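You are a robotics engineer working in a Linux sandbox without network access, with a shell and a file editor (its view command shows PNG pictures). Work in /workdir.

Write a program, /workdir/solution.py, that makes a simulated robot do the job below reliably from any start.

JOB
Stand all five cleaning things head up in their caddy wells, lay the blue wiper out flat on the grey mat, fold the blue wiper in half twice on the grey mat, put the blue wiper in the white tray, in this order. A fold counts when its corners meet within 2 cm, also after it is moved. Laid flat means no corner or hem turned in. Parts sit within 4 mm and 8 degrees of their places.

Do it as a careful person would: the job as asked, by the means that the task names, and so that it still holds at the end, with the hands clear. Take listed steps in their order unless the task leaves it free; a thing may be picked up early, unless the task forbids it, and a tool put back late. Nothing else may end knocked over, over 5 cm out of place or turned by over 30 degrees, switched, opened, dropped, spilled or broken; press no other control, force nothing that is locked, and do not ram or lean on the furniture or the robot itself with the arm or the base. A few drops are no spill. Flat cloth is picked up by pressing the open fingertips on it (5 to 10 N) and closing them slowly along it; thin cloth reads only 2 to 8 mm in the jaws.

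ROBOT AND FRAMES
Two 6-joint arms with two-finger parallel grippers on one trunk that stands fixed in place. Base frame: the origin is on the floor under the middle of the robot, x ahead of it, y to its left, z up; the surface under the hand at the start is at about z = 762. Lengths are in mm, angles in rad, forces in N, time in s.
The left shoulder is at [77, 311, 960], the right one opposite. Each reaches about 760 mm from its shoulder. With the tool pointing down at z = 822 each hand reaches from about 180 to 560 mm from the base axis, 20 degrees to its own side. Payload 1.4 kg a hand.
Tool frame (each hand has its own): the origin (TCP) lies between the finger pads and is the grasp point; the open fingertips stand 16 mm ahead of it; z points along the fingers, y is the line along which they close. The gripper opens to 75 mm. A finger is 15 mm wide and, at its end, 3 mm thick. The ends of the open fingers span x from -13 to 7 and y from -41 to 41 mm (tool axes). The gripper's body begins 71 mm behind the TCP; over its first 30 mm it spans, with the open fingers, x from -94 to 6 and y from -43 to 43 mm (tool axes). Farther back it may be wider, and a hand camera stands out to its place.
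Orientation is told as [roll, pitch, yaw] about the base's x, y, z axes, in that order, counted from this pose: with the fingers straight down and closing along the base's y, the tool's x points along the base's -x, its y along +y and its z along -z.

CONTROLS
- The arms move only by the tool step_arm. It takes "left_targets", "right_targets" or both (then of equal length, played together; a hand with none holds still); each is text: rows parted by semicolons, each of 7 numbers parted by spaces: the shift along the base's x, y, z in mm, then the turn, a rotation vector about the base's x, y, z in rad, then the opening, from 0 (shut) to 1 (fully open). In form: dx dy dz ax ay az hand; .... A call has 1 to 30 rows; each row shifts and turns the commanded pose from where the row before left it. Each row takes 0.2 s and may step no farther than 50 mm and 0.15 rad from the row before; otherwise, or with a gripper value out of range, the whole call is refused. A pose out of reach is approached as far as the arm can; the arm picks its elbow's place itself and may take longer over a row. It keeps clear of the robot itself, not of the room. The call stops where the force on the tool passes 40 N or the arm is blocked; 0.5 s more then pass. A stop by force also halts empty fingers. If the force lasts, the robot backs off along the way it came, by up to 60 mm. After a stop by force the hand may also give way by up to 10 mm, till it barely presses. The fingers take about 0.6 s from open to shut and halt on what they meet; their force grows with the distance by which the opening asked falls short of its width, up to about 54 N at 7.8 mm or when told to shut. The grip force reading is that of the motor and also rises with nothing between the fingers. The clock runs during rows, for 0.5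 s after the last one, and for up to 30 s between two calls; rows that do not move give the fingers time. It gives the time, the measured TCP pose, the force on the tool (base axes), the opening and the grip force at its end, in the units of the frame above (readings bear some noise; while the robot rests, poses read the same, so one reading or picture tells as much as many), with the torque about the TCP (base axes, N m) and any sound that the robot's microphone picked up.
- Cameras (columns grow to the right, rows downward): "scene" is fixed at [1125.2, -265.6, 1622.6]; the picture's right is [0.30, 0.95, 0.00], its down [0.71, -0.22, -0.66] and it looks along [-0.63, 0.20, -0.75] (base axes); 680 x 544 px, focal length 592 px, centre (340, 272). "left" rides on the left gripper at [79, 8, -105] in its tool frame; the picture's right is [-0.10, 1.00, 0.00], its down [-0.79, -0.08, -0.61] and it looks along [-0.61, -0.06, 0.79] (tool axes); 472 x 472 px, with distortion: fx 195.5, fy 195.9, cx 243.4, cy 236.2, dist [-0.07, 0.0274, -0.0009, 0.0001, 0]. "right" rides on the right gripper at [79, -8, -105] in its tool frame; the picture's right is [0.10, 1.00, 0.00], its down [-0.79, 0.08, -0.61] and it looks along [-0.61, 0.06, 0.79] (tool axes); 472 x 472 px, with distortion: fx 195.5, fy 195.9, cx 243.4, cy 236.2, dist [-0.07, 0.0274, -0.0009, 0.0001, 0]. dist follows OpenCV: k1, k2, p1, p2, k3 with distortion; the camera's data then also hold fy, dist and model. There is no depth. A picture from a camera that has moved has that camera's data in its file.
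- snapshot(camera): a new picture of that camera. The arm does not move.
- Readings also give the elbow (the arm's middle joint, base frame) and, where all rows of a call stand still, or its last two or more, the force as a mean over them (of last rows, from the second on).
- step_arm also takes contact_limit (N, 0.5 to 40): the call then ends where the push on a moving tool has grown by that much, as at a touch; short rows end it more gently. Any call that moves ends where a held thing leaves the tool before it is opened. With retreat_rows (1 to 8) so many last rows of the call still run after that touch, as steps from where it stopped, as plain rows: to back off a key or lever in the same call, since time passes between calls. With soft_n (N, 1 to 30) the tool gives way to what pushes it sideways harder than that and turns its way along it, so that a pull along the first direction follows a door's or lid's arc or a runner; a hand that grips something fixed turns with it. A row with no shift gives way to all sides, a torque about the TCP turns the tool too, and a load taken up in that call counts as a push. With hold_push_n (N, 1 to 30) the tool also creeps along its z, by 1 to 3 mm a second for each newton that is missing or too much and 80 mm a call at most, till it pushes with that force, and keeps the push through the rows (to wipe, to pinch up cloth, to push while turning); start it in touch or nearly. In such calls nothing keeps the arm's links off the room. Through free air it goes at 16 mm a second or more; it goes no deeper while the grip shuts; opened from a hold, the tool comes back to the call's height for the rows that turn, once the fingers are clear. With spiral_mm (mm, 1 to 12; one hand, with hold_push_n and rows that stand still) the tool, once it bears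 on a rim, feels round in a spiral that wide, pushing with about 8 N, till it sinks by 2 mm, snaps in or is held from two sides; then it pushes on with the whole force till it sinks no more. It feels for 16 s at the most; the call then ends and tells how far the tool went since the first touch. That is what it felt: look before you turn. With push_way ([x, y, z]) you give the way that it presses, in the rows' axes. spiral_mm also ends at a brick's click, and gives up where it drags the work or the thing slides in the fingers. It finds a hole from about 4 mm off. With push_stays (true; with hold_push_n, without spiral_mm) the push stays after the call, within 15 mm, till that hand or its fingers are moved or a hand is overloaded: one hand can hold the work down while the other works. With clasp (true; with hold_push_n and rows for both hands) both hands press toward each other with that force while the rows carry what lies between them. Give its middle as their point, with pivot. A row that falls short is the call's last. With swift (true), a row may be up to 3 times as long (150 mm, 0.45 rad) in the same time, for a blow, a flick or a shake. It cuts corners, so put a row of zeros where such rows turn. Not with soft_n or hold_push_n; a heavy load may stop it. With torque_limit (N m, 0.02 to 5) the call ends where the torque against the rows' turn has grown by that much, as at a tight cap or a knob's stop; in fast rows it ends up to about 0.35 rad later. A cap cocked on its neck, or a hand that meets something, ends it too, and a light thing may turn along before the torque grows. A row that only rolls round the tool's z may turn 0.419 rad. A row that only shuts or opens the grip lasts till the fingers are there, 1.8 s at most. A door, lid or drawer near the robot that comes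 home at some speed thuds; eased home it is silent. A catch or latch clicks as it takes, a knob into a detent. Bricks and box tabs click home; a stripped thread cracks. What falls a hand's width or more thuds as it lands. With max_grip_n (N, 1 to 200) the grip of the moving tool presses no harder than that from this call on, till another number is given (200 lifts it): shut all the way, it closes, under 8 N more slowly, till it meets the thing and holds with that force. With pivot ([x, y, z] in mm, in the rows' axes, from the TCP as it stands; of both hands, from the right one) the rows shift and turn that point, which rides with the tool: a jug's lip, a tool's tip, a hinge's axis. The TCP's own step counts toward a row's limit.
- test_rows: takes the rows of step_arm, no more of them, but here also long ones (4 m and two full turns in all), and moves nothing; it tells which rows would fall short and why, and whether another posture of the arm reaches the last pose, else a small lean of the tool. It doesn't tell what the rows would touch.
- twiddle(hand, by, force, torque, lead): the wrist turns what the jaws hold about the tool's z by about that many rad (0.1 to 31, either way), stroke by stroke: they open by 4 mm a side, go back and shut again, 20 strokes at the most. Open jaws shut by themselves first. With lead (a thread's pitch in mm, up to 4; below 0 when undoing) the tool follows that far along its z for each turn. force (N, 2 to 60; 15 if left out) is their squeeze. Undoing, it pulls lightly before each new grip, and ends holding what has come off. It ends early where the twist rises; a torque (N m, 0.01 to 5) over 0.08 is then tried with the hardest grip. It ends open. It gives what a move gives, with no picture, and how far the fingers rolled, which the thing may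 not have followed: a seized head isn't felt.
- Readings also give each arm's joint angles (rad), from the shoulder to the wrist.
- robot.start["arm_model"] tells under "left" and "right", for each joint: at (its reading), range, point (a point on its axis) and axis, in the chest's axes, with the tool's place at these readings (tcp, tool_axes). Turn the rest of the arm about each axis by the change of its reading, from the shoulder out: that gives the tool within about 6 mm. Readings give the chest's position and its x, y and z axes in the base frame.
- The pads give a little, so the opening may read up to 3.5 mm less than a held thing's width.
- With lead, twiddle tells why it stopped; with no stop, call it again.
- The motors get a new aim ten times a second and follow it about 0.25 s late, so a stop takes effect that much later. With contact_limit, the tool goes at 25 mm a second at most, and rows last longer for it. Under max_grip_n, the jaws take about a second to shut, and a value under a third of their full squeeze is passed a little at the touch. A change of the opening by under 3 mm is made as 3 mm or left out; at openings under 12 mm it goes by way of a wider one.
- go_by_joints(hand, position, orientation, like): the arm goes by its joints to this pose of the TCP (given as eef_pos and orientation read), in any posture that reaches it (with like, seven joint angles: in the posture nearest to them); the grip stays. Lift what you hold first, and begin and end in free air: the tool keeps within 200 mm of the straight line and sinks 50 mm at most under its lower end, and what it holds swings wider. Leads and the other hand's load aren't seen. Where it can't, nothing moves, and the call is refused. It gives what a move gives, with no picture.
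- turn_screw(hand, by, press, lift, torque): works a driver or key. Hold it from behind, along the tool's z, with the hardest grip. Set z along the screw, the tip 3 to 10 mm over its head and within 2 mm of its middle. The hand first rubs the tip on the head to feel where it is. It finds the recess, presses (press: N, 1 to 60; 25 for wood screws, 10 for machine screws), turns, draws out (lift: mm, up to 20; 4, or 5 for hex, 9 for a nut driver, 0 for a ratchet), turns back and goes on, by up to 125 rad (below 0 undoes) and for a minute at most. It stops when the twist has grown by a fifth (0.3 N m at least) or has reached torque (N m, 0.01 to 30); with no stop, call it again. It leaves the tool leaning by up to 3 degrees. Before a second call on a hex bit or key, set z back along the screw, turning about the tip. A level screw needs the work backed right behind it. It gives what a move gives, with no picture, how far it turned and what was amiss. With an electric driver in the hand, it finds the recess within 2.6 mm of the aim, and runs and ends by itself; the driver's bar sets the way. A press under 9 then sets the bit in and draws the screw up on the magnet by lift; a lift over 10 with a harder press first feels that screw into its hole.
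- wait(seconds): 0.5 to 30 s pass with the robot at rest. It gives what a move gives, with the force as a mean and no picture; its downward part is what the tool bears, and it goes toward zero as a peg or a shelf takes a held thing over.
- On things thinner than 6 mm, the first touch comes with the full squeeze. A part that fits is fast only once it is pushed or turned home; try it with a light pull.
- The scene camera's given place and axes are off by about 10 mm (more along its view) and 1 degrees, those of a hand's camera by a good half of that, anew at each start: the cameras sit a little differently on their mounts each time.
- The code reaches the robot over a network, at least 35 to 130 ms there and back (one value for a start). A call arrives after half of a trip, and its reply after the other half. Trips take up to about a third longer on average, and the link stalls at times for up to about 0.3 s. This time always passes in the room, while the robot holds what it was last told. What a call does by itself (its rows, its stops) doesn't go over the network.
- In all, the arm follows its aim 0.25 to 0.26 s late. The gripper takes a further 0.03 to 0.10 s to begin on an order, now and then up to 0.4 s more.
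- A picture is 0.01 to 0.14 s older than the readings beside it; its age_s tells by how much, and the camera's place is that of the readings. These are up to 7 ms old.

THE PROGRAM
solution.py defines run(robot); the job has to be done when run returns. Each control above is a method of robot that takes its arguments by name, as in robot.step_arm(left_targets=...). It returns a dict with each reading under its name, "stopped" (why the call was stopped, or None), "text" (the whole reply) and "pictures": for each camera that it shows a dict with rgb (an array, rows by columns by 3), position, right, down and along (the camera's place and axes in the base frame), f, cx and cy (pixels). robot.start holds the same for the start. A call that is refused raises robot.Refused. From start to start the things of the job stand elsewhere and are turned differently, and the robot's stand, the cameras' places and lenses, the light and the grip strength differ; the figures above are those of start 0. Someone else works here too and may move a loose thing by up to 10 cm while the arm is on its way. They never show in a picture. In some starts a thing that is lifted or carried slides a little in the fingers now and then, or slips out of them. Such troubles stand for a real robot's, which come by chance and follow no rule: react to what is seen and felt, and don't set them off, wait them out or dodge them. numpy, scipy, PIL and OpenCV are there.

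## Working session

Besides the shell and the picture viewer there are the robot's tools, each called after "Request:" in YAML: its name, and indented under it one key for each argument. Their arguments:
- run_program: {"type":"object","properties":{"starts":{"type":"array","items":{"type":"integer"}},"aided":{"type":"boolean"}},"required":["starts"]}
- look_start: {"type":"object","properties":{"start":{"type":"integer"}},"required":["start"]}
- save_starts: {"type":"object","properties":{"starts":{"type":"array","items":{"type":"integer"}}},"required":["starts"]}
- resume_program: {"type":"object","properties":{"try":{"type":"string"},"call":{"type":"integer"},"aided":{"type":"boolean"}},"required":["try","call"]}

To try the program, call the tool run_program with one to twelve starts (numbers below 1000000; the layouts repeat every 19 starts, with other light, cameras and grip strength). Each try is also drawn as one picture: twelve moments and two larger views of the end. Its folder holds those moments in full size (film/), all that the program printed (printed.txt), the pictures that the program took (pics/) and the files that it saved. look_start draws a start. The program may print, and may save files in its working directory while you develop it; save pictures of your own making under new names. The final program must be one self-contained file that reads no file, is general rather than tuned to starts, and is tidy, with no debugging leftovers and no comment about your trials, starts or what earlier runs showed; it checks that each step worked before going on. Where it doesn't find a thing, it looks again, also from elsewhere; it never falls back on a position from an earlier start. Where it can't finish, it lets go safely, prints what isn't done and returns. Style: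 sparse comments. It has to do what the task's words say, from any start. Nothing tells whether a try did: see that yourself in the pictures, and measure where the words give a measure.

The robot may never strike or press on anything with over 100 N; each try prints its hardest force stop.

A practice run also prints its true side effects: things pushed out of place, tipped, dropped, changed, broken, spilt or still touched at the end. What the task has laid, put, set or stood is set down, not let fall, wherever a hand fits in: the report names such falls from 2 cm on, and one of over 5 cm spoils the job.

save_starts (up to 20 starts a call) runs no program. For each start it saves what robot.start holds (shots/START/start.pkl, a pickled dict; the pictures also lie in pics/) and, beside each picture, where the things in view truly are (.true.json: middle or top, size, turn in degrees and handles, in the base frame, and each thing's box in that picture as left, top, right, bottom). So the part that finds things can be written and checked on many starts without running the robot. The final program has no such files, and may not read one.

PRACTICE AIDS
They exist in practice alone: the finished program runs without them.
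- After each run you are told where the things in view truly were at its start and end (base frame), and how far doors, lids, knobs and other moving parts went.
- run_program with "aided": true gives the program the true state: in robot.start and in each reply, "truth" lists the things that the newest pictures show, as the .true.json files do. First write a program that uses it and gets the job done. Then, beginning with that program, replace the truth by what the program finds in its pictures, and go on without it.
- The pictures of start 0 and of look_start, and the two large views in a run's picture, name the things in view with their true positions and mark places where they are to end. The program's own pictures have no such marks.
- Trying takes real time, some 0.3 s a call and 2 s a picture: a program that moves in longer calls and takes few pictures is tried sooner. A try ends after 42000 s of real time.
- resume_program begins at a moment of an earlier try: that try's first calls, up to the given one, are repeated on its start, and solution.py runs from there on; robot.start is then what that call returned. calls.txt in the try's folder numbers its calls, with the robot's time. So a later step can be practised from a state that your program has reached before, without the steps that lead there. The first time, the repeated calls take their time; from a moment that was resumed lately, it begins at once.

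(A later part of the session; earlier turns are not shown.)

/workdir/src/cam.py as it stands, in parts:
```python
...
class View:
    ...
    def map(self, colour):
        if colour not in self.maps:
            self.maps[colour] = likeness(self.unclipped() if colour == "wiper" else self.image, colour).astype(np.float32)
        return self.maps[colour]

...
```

Request:
run_program:
  starts: [164,165,166,167,168,169,170,171,172,173,174,175]
  aided: true

```text
start 164: the program ran to its end; ended at 1390 s after 786 calls; force stops 0; side effects: none; picture: runs/138_start164/film.png
truly, at the start (base frame, mm): cleaning caddy middle [523.0, 305.0, 778.0], turned 11.0 degrees; alcohol dispenser middle [367.0, 309.0, 806.0], turned -94.0 degrees; swab tube middle [335.0, 511.0, 803.0], turned 27.0 degrees; flux pen middle [207.0, 398.0, 767.0], turned 1.0 degrees; board brush middle [283.0, 380.0, 776.0], turned 1.0 degrees; cleaning gel bottle middle [512.0, 434.0, 804.0], turned -21.0 degrees; blue wiper middle [291.0, -291.0, 780.0], its own corners [[228.0, -257.0, 761.0], [277.0, -384.0, 767.0], [318.0, -355.0, 779.0], [305.0, -166.0, 761.0]], 27% lying open; grey mat top [405.0, 50.0, 762.0], turned -90.0 degrees; wiper tray top [582.0, -269.0, 764.0], turned -82.0 degrees; white tray middle [582.0, -269.0, 772.0], turned -82.0 degrees
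truly, at the end (base frame, mm): cleaning caddy middle [522.0, 305.0, 778.0], turned 11.0 degrees; alcohol dispenser middle [446.0, 291.0, 812.0], turned 172.0 degrees; swab tube middle [498.0, 300.0, 809.0], turned 53.0 degrees; flux pen middle [536.0, 308.0, 826.0], turned 28.0 degrees; board brush middle [569.0, 316.0, 830.0], turned 11.0 degrees; cleaning gel bottle middle [606.0, 322.0, 810.0], turned -41.0 degrees; blue wiper middle [583.0, -273.0, 767.0], its own corners [[641.0, -200.0, 766.0], [644.0, -191.0, 766.0], [644.0, -193.0, 770.0], [642.0, -197.0, 765.0]], 26% lying open; grey mat top [405.0, 50.0, 762.0], turned -90.0 degrees; wiper tray top [582.0, -269.0, 764.0], turned -82.0 degrees; white tray middle [582.0, -269.0, 772.0], turned -82.0 degrees
The job is done.

start 165: the program ran to its end; ended at 1607 s after 881 calls; force stops 0; side effects: none; picture: runs/138_start165/film.png
truly, at the start (base frame, mm): cleaning caddy middle [657.0, 316.0, 778.0], turned -65.0 degrees; alcohol dispenser middle [515.0, 245.0, 806.0], turned -79.0 degrees; swab tube middle [537.0, 345.0, 803.0], turned 89.0 degrees; flux pen middle [469.0, 361.0, 767.0], turned -5.0 degrees; board brush middle [380.0, 331.0, 776.0], turned -2.0 degrees; cleaning gel bottle middle [382.0, 481.0, 804.0], turned 139.0 degrees; blue wiper middle [385.0, -301.0, 778.0], its own corners [[336.0, -234.0, 761.0], [346.0, -344.0, 770.0], [442.0, -408.0, 760.0], [436.0, -193.0, 763.0]], 35% lying open; grey mat top [505.0, 0.0, 762.0], turned -90.0 degrees; wiper tray top [699.0, -325.0, 764.0], turned -97.0 degrees
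truly, at the end (base frame, mm): cleaning caddy middle [656.0, 316.0, 778.0], turned -64.0 degrees; alcohol dispenser middle [622.0, 385.0, 812.0], turned -129.0 degrees; swab tube middle [646.0, 338.0, 809.0], turned 40.0 degrees; flux pen middle [662.0, 304.0, 826.0], turned 52.0 degrees; board brush middle [677.0, 272.0, 830.0], turned 115.0 degrees; cleaning gel bottle middle [694.0, 238.0, 810.0], turned 45.0 degrees; blue wiper middle [485.0, -35.0, 764.0], its own corners [[622.0, -180.0, 764.0], [586.0, 39.0, 763.0], [343.0, 115.0, 763.0], [343.0, -181.0, 763.0]], 93% lying open; grey mat top [505.0, 0.0, 762.0], turned -90.0 degrees; wiper tray top [699.0, -325.0, 764.0], turned -97.0 degrees; white tray middle [699.0, -325.0, 772.0], turned -97.0 degrees
Not done: laying the blue wiper out flat; the first fold; the second fold; putting the blue wiper in the tray.

start 166: the program ran to its end; ended at 1268 s after 699 calls; force stops 0; side effects: none; picture: runs/138_start166/film.png
truly, at the start (base frame, mm): cleaning caddy middle [557.0, 334.0, 778.0], turned 179.0 degrees; alcohol dispenser middle [379.0, 301.0, 806.0], turned -99.0 degrees; swab tube middle [296.0, 476.0, 803.0], turned 164.0 degrees; flux pen middle [244.0, 369.0, 777.0], turned 177.0 degrees; board brush middle [286.0, 375.0, 776.0], turned 0.0 degrees; cleaning gel bottle middle [504.0, 455.0, 804.0], turned 35.0 degrees; blue wiper middle [306.0, -258.0, 781.0], its own corners [[251.0, -201.0, 763.0], [284.0, -330.0, 765.0], [308.0, -309.0, 803.0], [363.0, -161.0, 761.0]], 25% lying open; grey mat top [405.0, 50.0, 762.0], turned -90.0 degrees; wiper tray top [570.0, -282.0, 764.0], turned -89.0 degrees; white tray middle [570.0, -282.0, 772.0], turned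 -89.0 degrees
truly, at the end (base frame, mm): cleaning caddy middle [553.0, 335.0, 778.0], turned 179.0 degrees; alcohol dispenser middle [628.0, 332.0, 812.0], turned -101.0 degrees; swab tube middle [576.0, 335.0, 809.0], turned 178.0 degrees; flux pen middle [539.0, 335.0, 826.0], turned -16.0 degrees; board brush middle [505.0, 335.0, 830.0], turned 179.0 degrees; cleaning gel bottle middle [467.0, 337.0, 810.0], turned 34.0 degrees; blue wiper middle [566.0, -277.0, 767.0], its own corners [[631.0, -201.0, 767.0], [630.0, -200.0, 765.0], [628.0, -202.0, 765.0], [627.0, -204.0, 770.0]], 26% lying open; grey mat top [405.0, 50.0, 762.0], turned -90.0 degrees; wiper tray top [570.0, -282.0, 764.0], turned -89.0 degrees; white tray middle [570.0, -282.0, 772.0], turned -89.0 degrees
The job is done.

start 167: the program ran to its end; ended at 1405 s after 759 calls; force stops 0; side effects: none; picture: runs/138_start167/film.png
truly, at the start (base frame, mm): cleaning caddy middle [617.0, 395.0, 778.0], turned 130.0 degrees; alcohol dispenser middle [475.0, 302.0, 806.0], turned 15.0 degrees; swab tube middle [408.0, 381.0, 803.0], turned -45.0 degrees; flux pen middle [239.0, 391.0, 768.0], turned -177.0 degrees; board brush middle [336.0, 376.0, 776.0], turned 0.0 degrees; cleaning gel bottle middle [382.0, 292.0, 804.0], turned -23.0 degrees; blue wiper middle [341.0, -324.0, 781.0], its own corners [[267.0, -277.0, 763.0], [292.0, -400.0, 771.0], [373.0, -373.0, 772.0], [370.0, -210.0, 761.0]], 28% lying open; grey mat top [455.0, 50.0, 762.0], turned -90.0 degrees; wiper tray top [669.0, -261.0, 764.0], turned -87.0 degrees
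truly, at the end (base frame, mm): cleaning caddy middle [610.0, 390.0, 778.0], turned 126.0 degrees; alcohol dispenser middle [656.0, 329.0, 812.0], turned 70.0 degrees; swab tube middle [625.0, 371.0, 809.0], turned -143.0 degrees; flux pen middle [603.0, 402.0, 826.0], turned -154.0 degrees; board brush middle [582.0, 429.0, 830.0], turned 127.0 degrees; cleaning gel bottle middle [559.0, 459.0, 810.0], turned -46.0 degrees; blue wiper middle [666.0, -256.0, 767.0], its own corners [[737.0, -185.0, 767.0], [735.0, -188.0, 775.0], [732.0, -187.0, 765.0], [737.0, -186.0, 766.0]], 24% lying open; grey mat top [455.0, 50.0, 762.0], turned -90.0 degrees; wiper tray top [669.0, -261.0, 764.0], turned -87.0 degrees; white tray middle [669.0, -261.0, 772.0], turned -87.0 degrees
The job is done.

start 168: the program ran to its end; ended at 1506 s after 896 calls; force stops 0; side effects: none; picture: runs/138_start168/film.png
truly, at the start (base frame, mm): cleaning caddy middle [650.0, 263.0, 778.0], turned -40.0 degrees; alcohol dispenser middle [470.0, 150.0, 806.0], turned -97.0 degrees; swab tube middle [451.0, 335.0, 803.0], turned 86.0 degrees; flux pen middle [345.0, 228.0, 777.0], turned 0.0 degrees; board brush middle [386.0, 225.0, 776.0], turned 0.0 degrees; cleaning gel bottle middle [448.0, 217.0, 804.0], turned 139.0 degrees; blue wiper middle [395.0, -437.0, 780.0], its own corners [[340.0, -368.0, 761.0], [327.0, -489.0, 783.0], [388.0, -508.0, 766.0], [476.0, -383.0, 761.0]], 28% lying open; grey mat top [505.0, -100.0, 762.0], turned -90.0 degrees; wiper tray top [650.0, -425.0, 764.0], turned -90.0 degrees; white tray middle [650.0, -425.0, 772.0], turned -90.0 degrees
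truly, at the end (base frame, mm): cleaning caddy middle [648.0, 264.0, 778.0], turned -41.0 degrees; alcohol dispenser middle [590.0, 313.0, 812.0], turned -78.0 degrees; swab tube middle [629.0, 279.0, 809.0], turned 15.0 degrees; flux pen middle [658.0, 254.0, 826.0], turned -29.0 degrees; board brush middle [685.0, 233.0, 830.0], turned 140.0 degrees; cleaning gel bottle middle [714.0, 207.0, 810.0], turned 145.0 degrees; blue wiper middle [650.0, -410.0, 767.0], its own corners [[726.0, -350.0, 765.0], [726.0, -351.0, 771.0], [727.0, -350.0, 766.0], [728.0, -351.0, 766.0]], 26% lying open; grey mat top [505.0, -100.0, 762.0], turned -90.0 degrees; wiper tray top [650.0, -425.0, 764.0], turned -90.0 degrees; white tray middle [650.0, -425.0, 772.0], turned -90.0 degrees
The job is done.

start 169: the program ran to its end; ended at 1588 s after 844 calls; force stops 0; side effects: none; picture: runs/138_start169/film.png
truly, at the start (base frame, mm): cleaning caddy middle [456.0, 339.0, 778.0], turned 88.0 degrees; alcohol dispenser middle [394.0, 190.0, 806.0], turned -91.0 degrees; swab tube middle [284.0, 405.0, 803.0], turned 19.0 degrees; flux pen middle [245.0, 265.0, 777.0], turned 1.0 degrees; board brush middle [286.0, 276.0, 776.0], turned 0.0 degrees; cleaning gel bottle middle [368.0, 381.0, 804.0], turned -36.0 degrees; blue wiper middle [293.0, -407.0, 778.0], its own corners [[226.0, -347.0, 761.0], [225.0, -482.0, 761.0], [288.0, -470.0, 781.0], [393.0, -310.0, 761.0]], 30% lying open; grey mat top [405.0, -50.0, 762.0], turned -90.0 degrees; wiper tray top [588.0, -368.0, 764.0], turned -82.0 degrees; white tray middle [588.0, -368.0, 772.0], turned -82.0 degrees
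truly, at the end (base frame, mm): cleaning caddy middle [456.0, 339.0, 778.0], turned 88.0 degrees; alcohol dispenser middle [452.0, 262.0, 812.0], turned 147.0 degrees; swab tube middle [455.0, 314.0, 809.0], turned 121.0 degrees; flux pen middle [456.0, 352.0, 826.0], turned 24.0 degrees; board brush middle [458.0, 386.0, 830.0], turned 88.0 degrees; cleaning gel bottle middle [459.0, 425.0, 810.0], turned -23.0 degrees; blue wiper middle [419.0, -35.0, 764.0], its own corners [[559.0, 118.0, 763.0], [288.0, 93.0, 777.0], [275.0, -186.0, 763.0], [553.0, -160.0, 763.0]], 97% lying open; wiper tray top [588.0, -368.0, 764.0], turned -82.0 degrees; white tray middle [588.0, -368.0, 772.0], turned -82.0 degrees; bench wiper middle [849.0, 101.0, 763.0], its own corners [[1036.0, -44.0, 763.0], [993.0, 277.0, 765.0], [673.0, 241.0, 763.0], [716.0, -80.0, 764.0]], 100% lying open
Not done: laying the blue wiper out flat; the first fold; the second fold; putting the blue wiper in the tray.

start 170: the program ran to its end; ended at 1537 s after 851 calls; force stops 0; side effects: none; picture: runs/138_start170/film.png
truly, at the start (base frame, mm): cleaning caddy middle [602.0, 141.0, 778.0], turned 5.0 degrees; alcohol dispenser middle [447.0, 157.0, 806.0], turned -103.0 degrees; swab tube middle [250.0, 204.0, 803.0], turned 105.0 degrees; flux pen middle [294.0, 232.0, 777.0], turned 0.0 degrees; board brush middle [336.0, 225.0, 776.0], turned 0.0 degrees; cleaning gel bottle middle [555.0, 218.0, 804.0], turned -17.0 degrees; blue wiper middle [324.0, -412.0, 777.0], its own corners [[278.0, -359.0, 761.0], [263.0, -479.0, 793.0], [315.0, -481.0, 766.0], [412.0, -351.0, 761.0]], 29% lying open; grey mat top [455.0, -100.0, 762.0], turned -90.0 degrees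; wiper tray top [618.0, -421.0, 764.0], turned -95.0 degrees; white tray middle [618.0, -421.0, 772.0], turned -95.0 degrees; white plastic bag middle [681.0, 510.0, 788.0]
truly, at the end (base frame, mm): cleaning caddy middle [600.0, 141.0, 778.0], turned 5.0 degrees; alcohol dispenser middle [524.0, 134.0, 812.0], turned -157.0 degrees; swab tube middle [577.0, 140.0, 809.0], turned -161.0 degrees; flux pen middle [614.0, 142.0, 826.0], turned 56.0 degrees; board brush middle [648.0, 145.0, 830.0], turned 6.0 degrees; cleaning gel bottle middle [686.0, 149.0, 810.0], turned 51.0 degrees; blue wiper middle [383.0, -212.0, 777.0], its own corners [[375.0, -119.0, 763.0], [393.0, -118.0, 782.0], [475.0, -209.0, 777.0], [404.0, -239.0, 780.0]], 22% lying open; grey mat top [455.0, -100.0, 762.0], turned -90.0 degrees; wiper tray top [618.0, -421.0, 764.0], turned -95.0 degrees; white tray middle [618.0, -421.0, 772.0], turned -95.0 degrees
Not done: laying the blue wiper out flat; the first fold; the second fold; putting the blue wiper in the tray.

start 171: the program ran to its end; ended at 1564 s after 883 calls; force stops 0; side effects: none; picture: runs/138_start171/film.png
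truly, at the start (base frame, mm): cleaning caddy middle [390.0, 441.0, 778.0], turned -166.0 degrees; alcohol dispenser middle [415.0, 205.0, 806.0], turned 11.0 degrees; swab tube middle [405.0, 326.0, 803.0], turned 45.0 degrees; flux pen middle [266.0, 281.0, 767.0], turned 1.0 degrees; board brush middle [335.0, 279.0, 776.0], turned 3.0 degrees; cleaning gel bottle middle [536.0, 252.0, 804.0], turned 68.0 degrees; blue wiper middle [355.0, -339.0, 783.0], its own corners [[290.0, -286.0, 769.0], [348.0, -405.0, 761.0], [368.0, -409.0, 761.0], [383.0, -223.0, 763.0]], 27% lying open; grey mat top [455.0, -50.0, 762.0], turned -90.0 degrees; wiper tray top [600.0, -375.0, 764.0], turned -90.0 degrees; white tray middle [600.0, -375.0, 772.0], turned -90.0 degrees
truly, at the end (base frame, mm): cleaning caddy middle [390.0, 441.0, 778.0], turned -166.0 degrees; alcohol dispenser middle [463.0, 459.0, 812.0], turned -63.0 degrees; swab tube middle [413.0, 447.0, 809.0], turned -1.0 degrees; flux pen middle [376.0, 438.0, 826.0], turned -19.0 degrees; board brush middle [344.0, 429.0, 830.0], turned -166.0 degrees; cleaning gel bottle middle [307.0, 421.0, 810.0], turned 56.0 degrees; blue wiper middle [382.0, -109.0, 776.0], its own corners [[418.0, -122.0, 763.0], [425.0, -117.0, 765.0], [469.0, -137.0, 767.0], [428.0, -49.0, 764.0]], 22% lying open; grey mat top [455.0, -50.0, 762.0], turned -90.0 degrees; wiper tray top [600.0, -375.0, 764.0], turned -90.0 degrees; white tray middle [600.0, -375.0, 772.0], turned -90.0 degrees
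Not done: laying the blue wiper out flat; the first fold; the second fold; putting the blue wiper in the tray.

start 172: the program ran to its end; ended at 1558 s after 870 calls; force stops 0; side effects: none; picture: runs/138_start172/film.png
truly, at the start (base frame, mm): cleaning caddy middle [528.0, 207.0, 779.0], turned 106.0 degrees; alcohol dispenser middle [410.0, 149.0, 806.0], turned -85.0 degrees; swab tube middle [412.0, 239.0, 803.0], turned -127.0 degrees; flux pen middle [236.0, 288.0, 767.0], turned 164.0 degrees; board brush middle [334.0, 226.0, 776.0], turned 0.0 degrees; cleaning gel bottle middle [347.0, 129.0, 804.0], turned -113.0 degrees; blue wiper middle [314.0, -442.0, 784.0], its own corners [[269.0, -380.0, 762.0], [291.0, -492.0, 772.0], [319.0, -508.0, 761.0], [362.0, -343.0, 761.0]], 23% lying open; grey mat top [455.0, -100.0, 762.0], turned -90.0 degrees; wiper tray top [635.0, -425.0, 764.0], turned -83.0 degrees; white tray middle [635.0, -425.0, 772.0], turned -83.0 degrees
truly, at the end (base frame, mm): cleaning caddy middle [528.0, 207.0, 779.0], turned 106.0 degrees; alcohol dispenser middle [548.0, 135.0, 814.0], turned -144.0 degrees; swab tube middle [534.0, 184.0, 810.0], turned 114.0 degrees; flux pen middle [523.0, 221.0, 827.0], turned -114.0 degrees; board brush middle [515.0, 253.0, 831.0], turned 106.0 degrees; cleaning gel bottle middle [503.0, 290.0, 810.0], turned 158.0 degrees; blue wiper middle [326.0, -196.0, 767.0], its own corners [[342.0, 9.0, 763.0], [472.0, -247.0, 763.0], [316.0, -355.0, 761.0], [391.0, -204.0, 763.0]], 55% lying open; grey mat top [455.0, -100.0, 762.0], turned -90.0 degrees; wiper tray top [635.0, -425.0, 764.0], turned -83.0 degrees; white tray middle [635.0, -425.0,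 772.0], turned -83.0 degrees
Not done: laying the blue wiper out flat; the first fold; the second fold; putting the blue wiper in the tray.

start 173: the program ran to its end; ended at 1570 s after 856 calls; force stops 0; side effects: none; picture: runs/138_start173/film.png
truly, at the start (base frame, mm): cleaning caddy middle [511.0, 219.0, 779.0], turned 111.0 degrees; alcohol dispenser middle [398.0, 198.0, 806.0], turned 71.0 degrees; swab tube middle [390.0, 267.0, 803.0], turned -8.0 degrees; flux pen middle [243.0, 273.0, 777.0], turned -3.0 degrees; board brush middle [286.0, 275.0, 776.0], turned 0.0 degrees; cleaning gel bottle middle [275.0, 395.0, 804.0], turned 141.0 degrees; blue wiper middle [301.0, -392.0, 778.0], its own corners [[234.0, -342.0, 761.0], [266.0, -470.0, 788.0], [317.0, -462.0, 772.0], [351.0, -276.0, 761.0]], 30% lying open; grey mat top [405.0, -50.0, 762.0], turned -90.0 degrees; wiper tray top [571.0, -380.0, 764.0], turned -95.0 degrees; white tray middle [571.0, -380.0, 772.0], turned -95.0 degrees; white plastic bag middle [631.0, 560.0, 788.0]
truly, at the end (base frame, mm): cleaning caddy middle [510.0, 219.0, 779.0], turned 111.0 degrees; alcohol dispenser middle [536.0, 149.0, 814.0], turned 153.0 degrees; swab tube middle [518.0, 196.0, 810.0], turned -136.0 degrees; flux pen middle [505.0, 233.0, 827.0], turned 25.0 degrees; board brush middle [492.0, 264.0, 831.0], turned 111.0 degrees; cleaning gel bottle middle [478.0, 299.0, 810.0], turned 103.0 degrees; blue wiper middle [414.0, -84.0, 765.0], its own corners [[274.0, -237.0, 763.0], [533.0, -201.0, 768.0], [553.0, 67.0, 763.0], [272.0, 55.0, 763.0]], 93% lying open; grey mat top [405.0, -50.0, 762.0], turned -90.0 degrees; wiper tray top [571.0, -380.0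, 764.0], turned -95.0 degrees; white tray middle [571.0, -380.0, 772.0], turned -95.0 degrees; bench wiper middle [849.0, 101.0, 763.0], its own corners [[1036.0, -44.0, 763.0], [993.0, 277.0, 765.0], [673.0, 240.0, 763.0], [715.0, -80.0, 764.0]], 100% lying open
Not done: laying the blue wiper out flat; the first fold; the second fold; putting the blue wiper in the tray.

start 174: the program ran to its end; ended at 1545 s after 880 calls; force stops 0; side effects: none; picture: runs/138_start174/film.png
truly, at the start (base frame, mm): cleaning caddy middle [514.0, 508.0, 778.0], turned 103.0 degrees; alcohol dispenser middle [524.0, 282.0, 806.0], turned -141.0 degrees; swab tube middle [413.0, 513.0, 803.0], turned -1.0 degrees; flux pen middle [347.0, 408.0, 767.0], turned 15.0 degrees; board brush middle [293.0, 379.0, 776.0], turned 3.0 degrees; cleaning gel bottle middle [409.0, 344.0, 804.0], turned 85.0 degrees; blue wiper middle [289.0, -260.0, 779.0], its own corners [[230.0, -208.0, 761.0], [260.0, -343.0, 761.0], [331.0, -325.0, 774.0], [337.0, -153.0, 761.0]], 27% lying open; grey mat top [405.0, 50.0, 762.0], turned -90.0 degrees; wiper tray top [628.0, -277.0, 764.0], turned -88.0 degrees
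truly, at the end (base frame, mm): cleaning caddy middle [513.0, 508.0, 778.0], turned 104.0 degrees; alcohol dispenser middle [530.0, 433.0, 812.0], turned 23.0 degrees; swab tube middle [519.0, 485.0, 809.0], turned 12.0 degrees; flux pen middle [511.0, 521.0, 826.0], turned 100.0 degrees; board brush middle [501.0, 554.0, 830.0], turned 104.0 degrees; cleaning gel bottle middle [492.0, 592.0, 810.0], turned 38.0 degrees; blue wiper middle [637.0, -297.0, 767.0], its own corners [[709.0, -230.0, 768.0], [706.0, -230.0, 765.0], [707.0, -234.0, 766.0], [709.0, -228.0, 767.0]], 26% lying open; grey mat top [405.0, 50.0, 762.0], turned -90.0 degrees; wiper tray top [628.0, -277.0, 764.0], turned -88.0 degrees; white tray middle [628.0, -277.0, 772.0], turned -88.0 degrees
The job is done.

start 175: the program ran to its end; ended at 1512 s after 847 calls; force stops 0; side effects: none; picture: runs/138_start175/film.png
truly, at the start (base frame, mm): cleaning caddy middle [582.0, 373.0, 778.0], turned -88.0 degrees; alcohol dispenser middle [486.0, 301.0, 806.0], turned -71.0 degrees; swab tube middle [471.0, 513.0, 803.0], turned -132.0 degrees; flux pen middle [312.0, 366.0, 767.0], turned -5.0 degrees; board brush middle [386.0, 375.0, 776.0], turned 0.0 degrees; cleaning gel bottle middle [721.0, 378.0, 804.0], turned -149.0 degrees; blue wiper middle [402.0, -250.0, 780.0], its own corners [[353.0, -205.0, 762.0], [352.0, -314.0, 782.0], [437.0, -320.0, 772.0], [475.0, -178.0, 761.0]], 25% lying open; grey mat top [505.0, 50.0, 762.0], turned -90.0 degrees; wiper tray top [668.0, -267.0, 764.0], turned -86.0 degrees
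truly, at the end (base frame, mm): cleaning caddy middle [580.0, 373.0, 778.0], turned -88.0 degrees; alcohol dispenser middle [575.0, 448.0, 812.0], turned -56.0 degrees; swab tube middle [579.0, 397.0, 809.0], turned -115.0 degrees; flux pen middle [579.0, 359.0, 826.0], turned 74.0 degrees; board brush middle [581.0, 324.0, 830.0], turned 92.0 degrees; cleaning gel bottle middle [582.0, 286.0, 810.0], turned -118.0 degrees; blue wiper middle [354.0, -5.0, 767.0], its own corners [[449.0, 109.0, 763.0], [455.0, 104.0, 763.0], [357.0, -165.0, 766.0], [334.0, -154.0, 760.0]], 37% lying open; grey mat top [505.0, 50.0, 762.0], turned -90.0 degrees; wiper tray top [668.0, -267.0, 764.0], turned -86.0 degrees; white tray middle [668.0, -267.0, 772.0], turned -86.0 degrees
Not done: laying the blue wiper out flat; the first fold; the second fold; putting the blue wiper in the tray.
```

```bash
cd /workdir; cat ov.sh; ./ov.sh 138 | cut -c1-700
```

```text
#!/bin/bash
# ov.sh NNN : batch overview
for d in runs/$1_*; do echo -n "== ${d#*start}"; grep 'PAIRS [12d]\|TROUBLE\|DONE\|LEFT\|NOTE brush -\?1' $d/dbg.txt | sed 's/ xy .*//; s/ [lr] reach.*//; s/TROUBLE SETBACK the/!!/; s/TROUBLE/!/; s/PAIRS /P/; s/\. */ /g; s/^\[[0-9]* #\([0-9]*\)\]/\1/; s/NOTE brush \(-\?1\).*/b\1/; s/NOTE //; s/ the / /g; s/blue wiper/w/; s/came out //; s/ \]/]/; s/\[ /[/' | uniq -f1 -c | awk '{c=$1; $1=""; printf " |%s%s", $0, (c>1?" x"c:"")}' | tr -s ' '; echo; done
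== 164 | 219 LEFT [] | 340 P1 [8 7] | 360 Pdrawn [6 7] | 371 P2 [13 11 7 5 10 7] | 371 !! second fold askew | 542 P1 [8 4] | 562 Pdrawn [8 5] | 573 P2 [18 14 6 10 13 12] | 597 P2 [10 10 5 9 8 10] | 597 DONE | 733 P1 [5 5] | 751 Pdrawn [5 4] | 762 P2 [13 14 5 5 8 9] | 786 P2 [9 9 3 4 6 7] | 786 DONE
== 165 | 195 LEFT [] | 346 P1 [6 8] | 365 Pdrawn [6 10] | 376 P2 [7 14 14 7 9 4] | 385 !! fingers don't hold w | 392 P2 [6 12 14 6 9 4] | 402 !! fingers don't hold w | 419 ! hands can't get at w | 528 P1 [7 7] | 548 Pdrawn [6 5] | 559 P2 [78 76 9 7 72 69] | 559 !! second fold askew | 574 ! there is no room for left arm | 603 ! fingers don't hold w | 627 ! w hangs folded x3 | 881 ! LATE
== 166 | 204 LEFT [] | 325 P1 [6 6] | 343 Pdrawn [5 12] | 354 P2 [4 12 9 9 6 10] | 377 P2 [3 5 9 2 10 10] | 377 DONE | 483 P1 [8 6] | 501 Pdrawn [9 5] | 513 P2 [6 10 7 5 3 6] | 535 !! right arm was stopped on its way | 540 P2 [4 7 7 4 5 4] | 542 !!re is no room to take folded wiper | 643 P1 [7 4] | 663 Pdrawn [7 3] | 675 P2 [6 10 8 4 5 7] | 699 P2 [2 4 6 3 7 5] | 699 DONE
== 167 | 187 LEFT [] | 309 P1 [6 7] | 329 Pdrawn [8 7] | 339 P2 [12 12 8 5 7 10] | 362 P2 [4 4 10 3 8 9] | 362 DONE | 377 ! hands can't get at w | 525 P1 [5 5] | 544 Pdrawn [5 2] | 555 P2 [10 12 5 3 6 7] | 578 P2 [5 5 4 3 3 2] | 578 DONE | 703 P1 [5 7] | 723 Pdrawn [11 5] | 735 P2 [9 9 4 11 9 6] | 759 P2 [9 6 1 10 9 5] | 759 DONE
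== 168 | 99 ! caddy isn't where it was seen x2 | 232 ! board brush isn't where it was seen x8 | 446 ! board brush has slipped out of fingers | 494 LEFT [] | 624 P1 [5 4] | 643 Pdrawn [5 3] | 654 P2 [6 14 12 8 6 5] | 678 P2 [4 6 9 2 7 6] | 678 DONE | 843 P1 [3 8] | 862 Pdrawn [3 8] | 873 P2 [11 10 3 6 10 9] | 896 P2 [6 1 2 5 5 1] | 896 DONE
== 169 | 187 LEFT [] | 290 P1 [4 6] | 309 Pdrawn [4 3] | 320 P2 [4 12 10 10 8 4] | 344 P2 [3 9 9 11 12 4] | 344 DONE | 379 ! there is no room to lay w down | 409 ! w hangs folded x2 | 535 ! there is no room to lay w down | 713 b1 | 805 b-1 | 844 ! LATE
== 170 | 248 LEFT [] | 376 P1 [6 7] | 394 Pdrawn [6 5] | 404 P2 [5 9 7 9 8 9] | 427 P2 [3 7 6 8 8 6] | 427 DONE | 472 ! there is no room to lay w down | 607 P1 [17 35] | 607 !! first fold askew | 675 ! there is no room to lay w down x5 | 851 ! LATE
== 171 | 219 LEFT [] | 381 P1 [7 6] | 399 Pdrawn [1 6] | 410 P2 [8 10 2 3 6 8] | 434 P2 [5 7 4 2 5 6] | 434 DONE | 552 P1 [6 8] | 565 !! finger doesn't get under w | 723 b-1 | 810 P1 [10 1] | 828 Pdrawn [12 1] | 838 P2 [2 1] | 838 !! second fold askew | 875 ! there is no room to lay w down | 883 ! LATE
== 172 | 219 LEFT [] | 346 P1 [6 6] | 365 Pdrawn [7 6] | 376 P2 [4 5 8 5 4 8] | 400 P2 [2 4 10 3 8 9] | 400 DONE | 433 ! w hangs folded x2 | 596 P1 [5 8] | 615 Pdrawn [5 9] | 626 P2 [13 14 5 5 14 16] | 649 P2 [9 13 4 6 9 13] | 649 !! w doesn't lie folded in tray | 654 P2 [9 13 4 6 9 13] | 660 !! white tray isn't in sight | 694 ! there is no room to lay w down | 775 ! fingers don't hold w | 870 ! LATE
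== 173 | 136 ! flux pen has slipped out of fingers | 253 LEFT [] | 359 P1 [20 10] | 379 Pdrawn [23 11] | 389 P2 [25 17 29 11 7 17] | 389 !! second fold askew | 815 b-1 | 856 ! LATE
== 174 | 189 LEFT [] | 310 P1 [4 6] | 329 Pdrawn [5 2] | 340 P2 [4 9 8 11 10 3] | 363 P2 [1 9 10 9 11 4] | 363 DONE | 497 b-1 x3 | 688 P1 [12 32] | 688 !! first fold askew | 826 P1 [5 8] | 845 Pdrawn [3 7] | 857 P2 [5 7 3 5 4 8] | 880 P2 [4 5 2 4 4 6] | 880 DONE
== 175 | 220 LEFT [] | 366 P1 [5 5] | 385 Pdrawn [5 5] | 395 P2 [3 11 8 10 7 5] | 418 P2 [2 7 7 8 9 8] | 418 DONE | 564 P1 [4 9] | 584 Pdrawn [1 8] | 595 P2 [8 9 4 6 6 8] | 619 P2 [3 5 5 4 4 5] | 619 DONE | 764 b1 | 774 P1 [4 19] | 794 Pdrawn [3 27] | 804 P2 [2 5 20 5 21 23] | 804 !! second fold askew | 841 b1 | 847 ! LATE
```

```bash
cd /workdir; p() { awk -v a=$2 -v b=$3 '{n=$2; gsub(/[^0-9]/,"",n); if (n+0>=a && n+0<=b) print}' runs/138_start$1/dbg.txt | grep -v "register\|SURVEY" | cut -c1-${4:-190}; }; declare -f p > p.sh; p 165 372 402; echo; p 164 360 371; echo; p 166 525 542; echo; p 172 640 660
```

```text
[648 #376] PAIRS 2 [ 7. 14. 14.  7.  9.  4.] xy [ 7. 14. 14.  7.  8.  3.] rel [[0, 0, 2], [-6, 3, 2], [-13, 4, 3], [-14, 1, 5]]
[648 #376] NOTE misfit 7 6 [2. 2. 4. 9.] True
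[648 #376] NOTE shadows 0.010 0.03
[648 #376] NOTE quad [[-142, -144], [5, -148], [1, -1], [-139, 7]]
[653 #378] tray 0.86 [-0.2 -0.3 -0. ]
[662 #381] NOTE under [-3.2 -6.6 -4.7] [-0.1 -0.6  0.6]
[665 #385] NOTE clamp 0.0
[665 #385] TROUBLE SETBACK the fingers don't hold the blue wiper r reach 0.43 0/17 j3 beam 77 room 77 alcohol dispenser apart 348
[678 #392] PAIRS 2 [ 6. 12. 14.  6.  9.  4.] xy [ 6. 12. 14.  6.  8.  4.] rel [[0, 0, 2], [-6, 2, 2], [-12, 3, 3], [-14, 0, 5]]
[678 #392] NOTE misfit 6 9 [0. 2. 6. 9.] False
[678 #392] NOTE shadows 0.008 0.29
[683 #394] tray 0.86 [-0.2 -0.2 -0. ]
[692 #398] NOTE under [-2.8 -1.2 -6.2] [-1.  -1.2  1.5]
[695 #402] NOTE clamp 0.0
[695 #402] TROUBLE SETBACK the fingers don't hold the blue wiper r reach 0.43 0/17 j3 beam 91 room 91 alcohol dispenser apart 336

[615 #360] PAIRS drawn [6. 7.] xy [6. 7.] rel [[0, 0, 24], [-29, 292, 4], [-35, 295, 2], [-5, 4, 23]]
[615 #360] NOTE trailing [ 3. -3.  0.] [2. 9. 5. 1.]
[627 #364] NOTE arc [-61.8 -25.   26.3]
[642 #371] PAIRS 2 [13. 11.  7.  5. 10.  7.] xy [13. 11.  7.  5. 10.  6.] rel [[0, 0, 3], [5, -12, 4], [0, -11, 2], [-3, -6, 6]]
[642 #371] NOTE misfit 6 4 [1. 1. 4. 6.] True
[642 #371] NOTE shadows 0.012 0.04
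[642 #371] NOTE quad [[-147, -124], [3, -129], [0, 13], [-140, 22]]
[642 #371] TROUBLE SETBACK the second fold came out askew r reach 0.20 20/21 j2 beam 145 room 140 alcohol dispenser apart 224

[959 #528] NOTE over rim [ 1. 44. 37.] [-88.3   4.7] [ 78.2 137.8] 6 -22 1.15 1.2
[971 #535] stopped None ["row 11 (row 11: the arm can't take that pose from this posture; short by 8.0 mm and 0.017 rad)"]
[971 #535] TROUBLE SETBACK the right arm was stopped on its way r reach 0.06 10/11 j2 beam 175 room 73 tray apart 504
[978 #540] PAIRS 2 [4. 7. 7. 4. 5. 4.] xy [4. 6. 7. 4. 4. 1.] rel [[0, 0, 7], [-1, -4, 6], [-5, -4, 4], [-5, -5, 8]]
[978 #540] NOTE misfit 2 3 [2. 3. 3. 3.] False
[978 #540] NOTE shadows 0.007 0.10
[981 #542] tray 0.93 [-0.3 -0.6 -0. ]
[981 #542] TROUBLE SETBACK there is no room to take the folded wiper r reach -1.05 2/3 j2 beam 294 room -7 tray apart 504

[1143 #640] NOTE over rim [-0. 46. 37.] [-88.4 -41.8] [ 97.1 182.5] -4 -62 0.85 0.65
[1157 #649] PAIRS 2 [ 9. 13.  4.  6.  9. 13.] xy [8. 9. 4. 1. 7. 8.] rel [[0, 0, 5], [-8, 2, 9], [-8, 3, 15], [-3, -3, 4]]
[1157 #649] NOTE misfit 7 6 [3. 4. 2. 4.] False
[1157 #649] NOTE shadows 0.011 0.07
[1157 #649] NOTE in tray [ -88.2 -126.5] [94.9 57.4]
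[1157 #649] TROUBLE SETBACK the blue wiper doesn't lie folded in the tray r reach 0.16 10/11 j2 beam 177 room 69 tray apart 496
[1164 #654] PAIRS 2 [ 9. 13.  4.  6.  9. 13.] xy [8. 9. 4. 1. 7. 8.] rel [[0, 0, 5], [-8, 2, 9], [-8, 3, 15], [-3, -3, 4]]
[1164 #654] NOTE misfit 5 5 [3. 3. 2. 4.] False
[1164 #654] NOTE shadows 0.007 0.08
[1167 #656] tray 0.12 [-499.7  -65.1   -0. ]
[1170 #658] tray 0.12 [-499.7  -65.1   -0. ]
[1172 #660] tray 0.30 [-510.7  -67.3   -0. ]
[1172 #660] TROUBLE SETBACK the white tray isn't in sight r reach 0.24 6/7 j3 beam 236 room 140 alcohol dispenser apart 427
```

```bash
cd /workdir && W=420 python3 cv.py 4 380 138_165:374-402/packet,under,shut,gate
```

```text
(no output)
```

View /workdir/v/a.png

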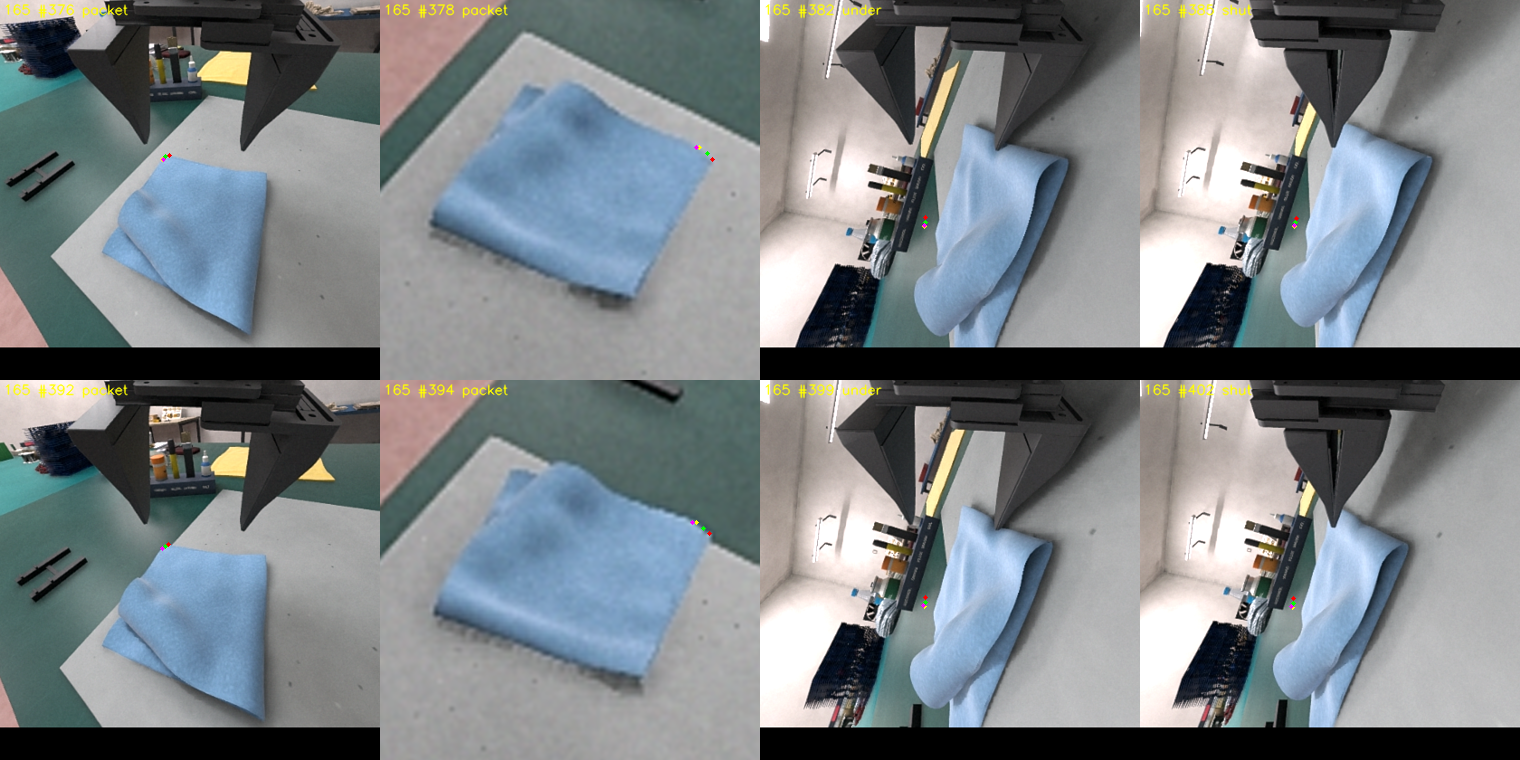

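```bash
cd /workdir && cat > t_26.py <<'E'
# finger height (model) in plough and scoop
import sys,re,glob
for d in sorted(sum([glob.glob('runs/%s_*'%r) for r in sys.argv[1:]],[])):
    out=[]; st=''
    for l in open(d+'/dbg.txt'):
        if 'PAIRS 1' in l: st='p'
        elif m:=re.search(r'NOTE under \[(.*?)\] \[(.*?)\]',l): out.append('%s%s/%.0f'%(st,m[1].split()[2],float(m[2].split()[2]))); st='s'
        elif m:=re.search(r'NOTE pushed \w+ (\S+)',l): out.append('>%.0f'%float(m[1]))
        elif m:=re.search(r'NOTE clamp (\S+)',l): out.append('g'+m[1])
        elif m:=re.search(r'PAIRS 2 \[(.*?)\]',l): out.append('=%.0f'%max(map(float,m[1].split())))
        elif 'SETBACK' in l: out.append('!')
    print(d[14:],' '.join(out))
E
python3 t_26.py 121 122 127 135 138 | cut -c1-230
```

```text
100 
101 p0./3 g2.1 =17 s1.8/3 g6.9 =17 p-0.2/2 g2.1 =14 s1.4/3 g2.8 =14 p-0.8/5 g2.1 =20 s0.5/3 g2.8 =18
102 p-1.4/4 g2.0 =7 s0.8/4 g4.3 =8 ! =8 p-0.2/1 g2.0 =14 s1.9/2 g2.3 =10
103 p-0.2/4 g2.0 =13 s1.4/3 g3.3 =12 p-0.5/4 g2.0 =12 s1./3 g2.6 =12
105 p-1./4 g1.9 =17 s1.1/3 g2.9 =13 p-0.8/5 g2.1 =13 s1.1/3 g2.9 =11 p-0.8/5 ! p-0.6/3 g2.1 =6 s0.7/3 g7.4 =12
107 p-2.9/1 g2.0 =14 s-2.4/3 g3.1 =12 p-4.1/2 g2.0 =14 s-1.8/2 g2.7 =11
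110 p-1.1/1 g2.0 =13 s-1.8/2 g2.5 =6 p-2.3/0 g2.0 =12 s-1.8/3 g3.0 =6 p-2.9/3 g2.0 ! p-3.1/3 g2.0 !
111 !
113 
96 p-0.2/-0 g2.1 =32 s1.6/1 g3.8 =23 ! =23 ! p-0.2/-0 g2.1 =10 s1.7/1 g4.5 =10 ! =10
97 p0.4/4 g2.2 =7 s1.7/3 g2.7 =7 p-0.1/4 g2.0 =11 s1.4/2 g2.7 =7 p-0.3/1 g2.0 =12 s1.4/2 g2.5 =10
99 p-0.4/2 g2.1 =38 ! p-0.5/3 g2.1 =12 s0.7/2 g3.4 =8 ! =8
100 p-3.5/2 >2 g2.3 =42 s-7./1 g2.9 =10 p-4.1/1 >3 g2.1 =8 s-7.3/1 g2.7 =7
111 p0.9/6 >1 g2.2 =7 s2.6/5 g2.4 =6 p0.9/6 >-1 g2.2 =8 s2.1/5 g2.6 =6
114 p-4.3/1 >1 g2.0 =12 s-4.1/2 g3.5 =11 p-3.5/0 >12 g2.2 =63 ! p-1.7/1 >13 g1.9 =9 !
115 p0.4/1 >1 g2.0 =14 s2.1/5 g2.6 =13 p-0./2 >0 g2.0 !
116 p0.2/4 >-1 g2.0 =10 s1.2/4 g2.4 =8 p-0.4/3 >1 g2.0 =9 s1.2/3 g2.8 =10
118 p0.8/1 >0 g2.1 =12 s1.4/2 g3.8 =8 ! =8 p-0.4/1 >-0 g1.8 !
123 p-0.3/3 >18 g2.1 =56 ! p-0.7/4 >2 g2.1 =23 s1.6/4 g3.0 =19
125 p-0.8/2 >1 g2.0 =16 s1.5/2 g2.6 =5 p-0.9/3 >0 g2.0 =8 s0.9/3 g2.3 =8
127 p-2.5/-1 >1 g1.9 =7 s-3.2/2 g2.7 =6 p-3.3/1 >2 g2.2 =34 ! p-4.1/4 >4 g1.9 =21 !
129 p-2./3 >-0 g1.9 =7 s-0./3 g2.7 =6 p-2./2 >0 g1.9 =10 s-0.1/2 g2.7 =7 p-2.3/2 >-0 g1.9 =41 s-1./2 g2.7 =41
131 p-1.4/1 >-0 g2.1 =5 s0.7/1 g2.7 =5 p-0.9/1 >2 g2.7 =24 s0.8/5 g3.9 =11 ! =11 p-1.9/0 >3 g2.1 =28 s0.8/3 g2.7 =13
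132 
133 p-3.1/-0 >4 g3.0 =42 !
136 p-3./2 >0 g2.2 =18 s-1./2 g3.0 =18
138 
139 p0.4/3 >-1 g2.0 =29 s2./1 g2.6 =26
140 p-0.4/4 >1 g1.9 =11 s1.7/3 g3.0 =11
141 ! p-1.3/1 >5 g2.2 =28 !
142 p-0.6/3 >5 g2.0 =9 s1.6/3 g3.8 =7
143 p-0.6/3 >1 g1.9 =7 s1.6/3 g3.0 =7
145 p-4.7/1 >0 g2.0 =8 s-4./0 g2.4 =8
147 p-0./3 >-10 g2.0 =53 ! p-0.5/4 >3 g2.0 =21 s1.4/3 g2.5 =9
149 ! p1./5 >-0 g2.2 =9 s2.8/5 g1.9 =26
151 p0.2/4 >2 g2.0 =31 s1.6/1 g3.2 =31 ! =31
152 p-3.1/-0 >-2 g2.0 ! p-3./1 >-4 g1.9 ! p-4.4/-0 >2 g2.6 ! p-6.5/-0 >-6 g2.0 !
153 p0.7/1 >4 g2.0 =39 ! p0.6/0 >0 g2.0 =9 s3./3 g3.0 =7
154 p0.6/0 >0 g2.3 =12 s2.2/4 g3.0 =9
155 p-1.3/3 >3 g2.0 =25 ! !
156 p0./2 >1 g2.0 =9 !
157 p-2.7/2 >3 g2.1 =31 s-1.7/0 g2.7 =31 ! =31 p-1.5/2 >22 g2.4 ! ! ! p-4.2/5 >1 g2.1 =21 s-6.2/4 g3.0 =36 ! =36
158 p-0.1/2 >2 g2.0 =15 s1.7/3 g2.5 =16 ! =16 p-1./3 >5 g2.0 =12 s1.3/2 g2.5 =7
159 p-0.7/2 >3 g2.0 =6 s0.7/2 g2.8 =5
160 p-0./6 >2 g2.2 =10 s1.4/2 g2.9 =9
161 p0.2/4 >-113 g2.0 =16 s1.8/3 g2.6 =8
162 p-0.2/2 >-1 g2.0 =29 s1.3/1 g2.7 =28 ! =28 p-0.3/0 >2 g2.0 =11 s1.6/2 g2.9 =7
163 p0.2/4 >1 g2.1 =27 s1.9/6 g3.3 =18 ! =18 p0.6/4 >0 g2.1 =8 s1.9/6 g2.4 =6
164 p-3.9/2 >2 g2.2 =13 ! p-4.8/-1 >2 g1.9 =18 s-2.4/1 g2.2 =10 p-5.2/2 >0 g2.2 =14 s-2.1/1 g3.0 =9
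165 p-1.3/1 >-142 g2.1 =14 s-4.7/1 g0.0 ! =14 s-6.2/2 g0.0 ! p-2.9/1 >18 g2.1 =78 !
166 p-0.2/4 >0 g2.1 =12 s1.5/3 g2.7 =10 p0./3 >2 g2.1 =10 s1.5/3 g3.0 ! =7 ! p-0.5/4 >0 g1.8 =10 s1.3/3 g2.7 =7
167 p-2.4/1 >0 g1.9 =12 s-1./2 g2.6 =10 p-3.1/3 >1 g1.9 =12 s-1.4/3 g2.9 =5 p-2.7/1 >3 g2.1 =11 s-1.5/3 g2.9 =10
168 p1.2/1 >-4 g2.1 =14 s3.2/2 g2.1 =9 p1.2/1 >-2 g2.1 =11 s2.9/3 g2.9 =6
169 p-1./-0 >1 g2.0 =12 s1.1/2 g6.1 =12
170 p1.5/4 >0 g1.9 =9 s2.9/6 g2.7 =8 !
171 p-3.3/-1 >2 g2.2 =10 s-3.3/0 g2.2 =7 p-2.1/1 >22 g2.2 ! p-3.4/1 >-1 g1.4 =2 !
172 p0.9/4 >1 g1.9 =8 s2.5/4 g2.4 =10 p0.1/2 >4 g2.1 =16 s2.2/3 g2.6 =13 ! =13 !
173 p0.8/3 >2 g2.2 =29 !
174 p-1.8/0 >3 g2.0 =11 s-0.1/2 g2.6 =11 ! p-4./1 >4 g2.0 =8 s-1.1/2 g2.9 =6
175 p0.4/3 >-1 g1.8 =11 s1.8/3 g7.6 =9 p0./1 >-0 g2.2 =9 s1.1/1 g2.9 =5 p-0./0 >6 g2.2 =23 !
```

```bash
cd /workdir; grep -n "TRAY" src/models.py; grep -n "def locate_tray" -A24 src/find.py; cat > t_27.py <<'E'
import sys,re,glob,numpy as np
A=[];B=[]
for d in sorted(sum([glob.glob('runs/%s_*'%r) for r in sys.argv[1:]],[])):
    for l in open(d+'/dbg.txt'):
        N=lambda:[float(x) for x in re.findall(r'-?\d+\.?\d*',l[l.index('NOTE'):])]
        if m:=re.search(r'PAIRS 2 \[(.*?)\]',l): mx=max(map(float,m[1].split()))
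        elif 'NOTE quad' in l:
            q=N()
            if max(abs(q[4]),abs(q[5]-1.5))>6.5: A.append((d[14:],q[4:6],q[3],mx))
        elif 'over rim' in l: o=N()
        elif 'in tray' in l: t=N(); B.append((d[14:],round(o[5]-o[3]),round(o[6]-o[4]),round(o[6]-o[1]),o[8],round((t[0]+t[2])/2),round((t[1]+t[3])/2),round(max(map(abs,t)))))
print(*A,sep='\n'); print('ex ey trail y cx cy max'); print(*[b for b in B if b[-1]>102],sep='\n'); print(len(B),np.median([b[1:] for b in B],0))
E
python3 t_27.py 121 122 127 135 138
```

```text
36:TRAY = Shape([(0, 25, (109, 109), (110, 110), "tray")], step=8, hollow=Shape([(-50, 80, (102, 102), (102, 102), None)]))
103:def locate_tray(rig):
104-    arm, views, beside = rig.right, [], rig.mat.gap(FIELD + MAT_TOP * Z) > 5
105-    for place in (None, tool_pose((480, -330, 970), 0, 0.4, 0), tool_pose((480, -150, 970), -0.8, 0.4, -0.8)):
106-        if place is not None:
107-            rig.travel(arm, leaned(arm, place)[0])
108-        views.append(rig.look("scene" if place is None else arm.side))
109-        tray = fitted(views, TRAY, likely_boxes(views, "tray", (110, 110), TABLE + 12, np.arange(18) * np.pi / 36, beside))
110-        compare(rig, "tray", "wiper tray", tray) if 0 else log("tray", tray and "%.2f" % tray.share, tray and truth(rig, "wiper tray") and level(tray.pose[:3, 3] - fixed(rig, truth(rig, "wiper tray")["top"])))  #DBG
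111-        if tray and tray.share > 0.45:
112-            rig.solids["tray"] = tray
113-            return tray.pose
114-    raise Trouble("the white tray isn't in sight")
('105', [8.0, -5.0], -146.0, 13.0)
('96', [2.0, 23.0], -133.0, 32.0)
('99', [25.0, 3.0], -141.0, 38.0)
('100', [-1.0, 9.0], -139.0, 42.0)
('114', [8.0, 7.0], -134.0, 12.0)
('114', [49.0, -10.0], -152.0, 63.0)
('123', [-5.0, 19.0], -137.0, 56.0)
('127', [-8.0, 3.0], -144.0, 7.0)
('127', [-1.0, 14.0], -133.0, 34.0)
('127', [0.0, 13.0], -137.0, 21.0)
('133', [5.0, 18.0], -151.0, 42.0)
('141', [5.0, 13.0], -136.0, 28.0)
('145', [2.0, -9.0], -153.0, 8.0)
('147', [27.0, -3.0], -151.0, 53.0)
('153', [-2.0, 15.0], -149.0, 39.0)
('155', [14.0, -6.0], -147.0, 25.0)
('156', [-12.0, -43.0], -141.0, 9.0)
('161', [9.0, 5.0], -137.0, 16.0)
('162', [-9.0, 3.0], -144.0, 29.0)
('163', [8.0, 12.0], -139.0, 27.0)
('164', [0.0, 13.0], -129.0, 13.0)
('165', [65.0, -4.0], -166.0, 78.0)
('166', [7.0, 2.0], -142.0, 12.0)
('168', [-4.0, 9.0], -141.0, 11.0)
('171', [65.0, -1.0], -189.0, 2.0)
('173', [-3.0, 13.0], -144.0, 29.0)
ex ey trail y cx cy max
('153', 184, 182, 122, -49.0, -5, -20, 108)
('172', 186, 224, 136, -62.0, 3, -35, 126)
79 [167. 140. 100. -27.   0.   1.  85.]
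```

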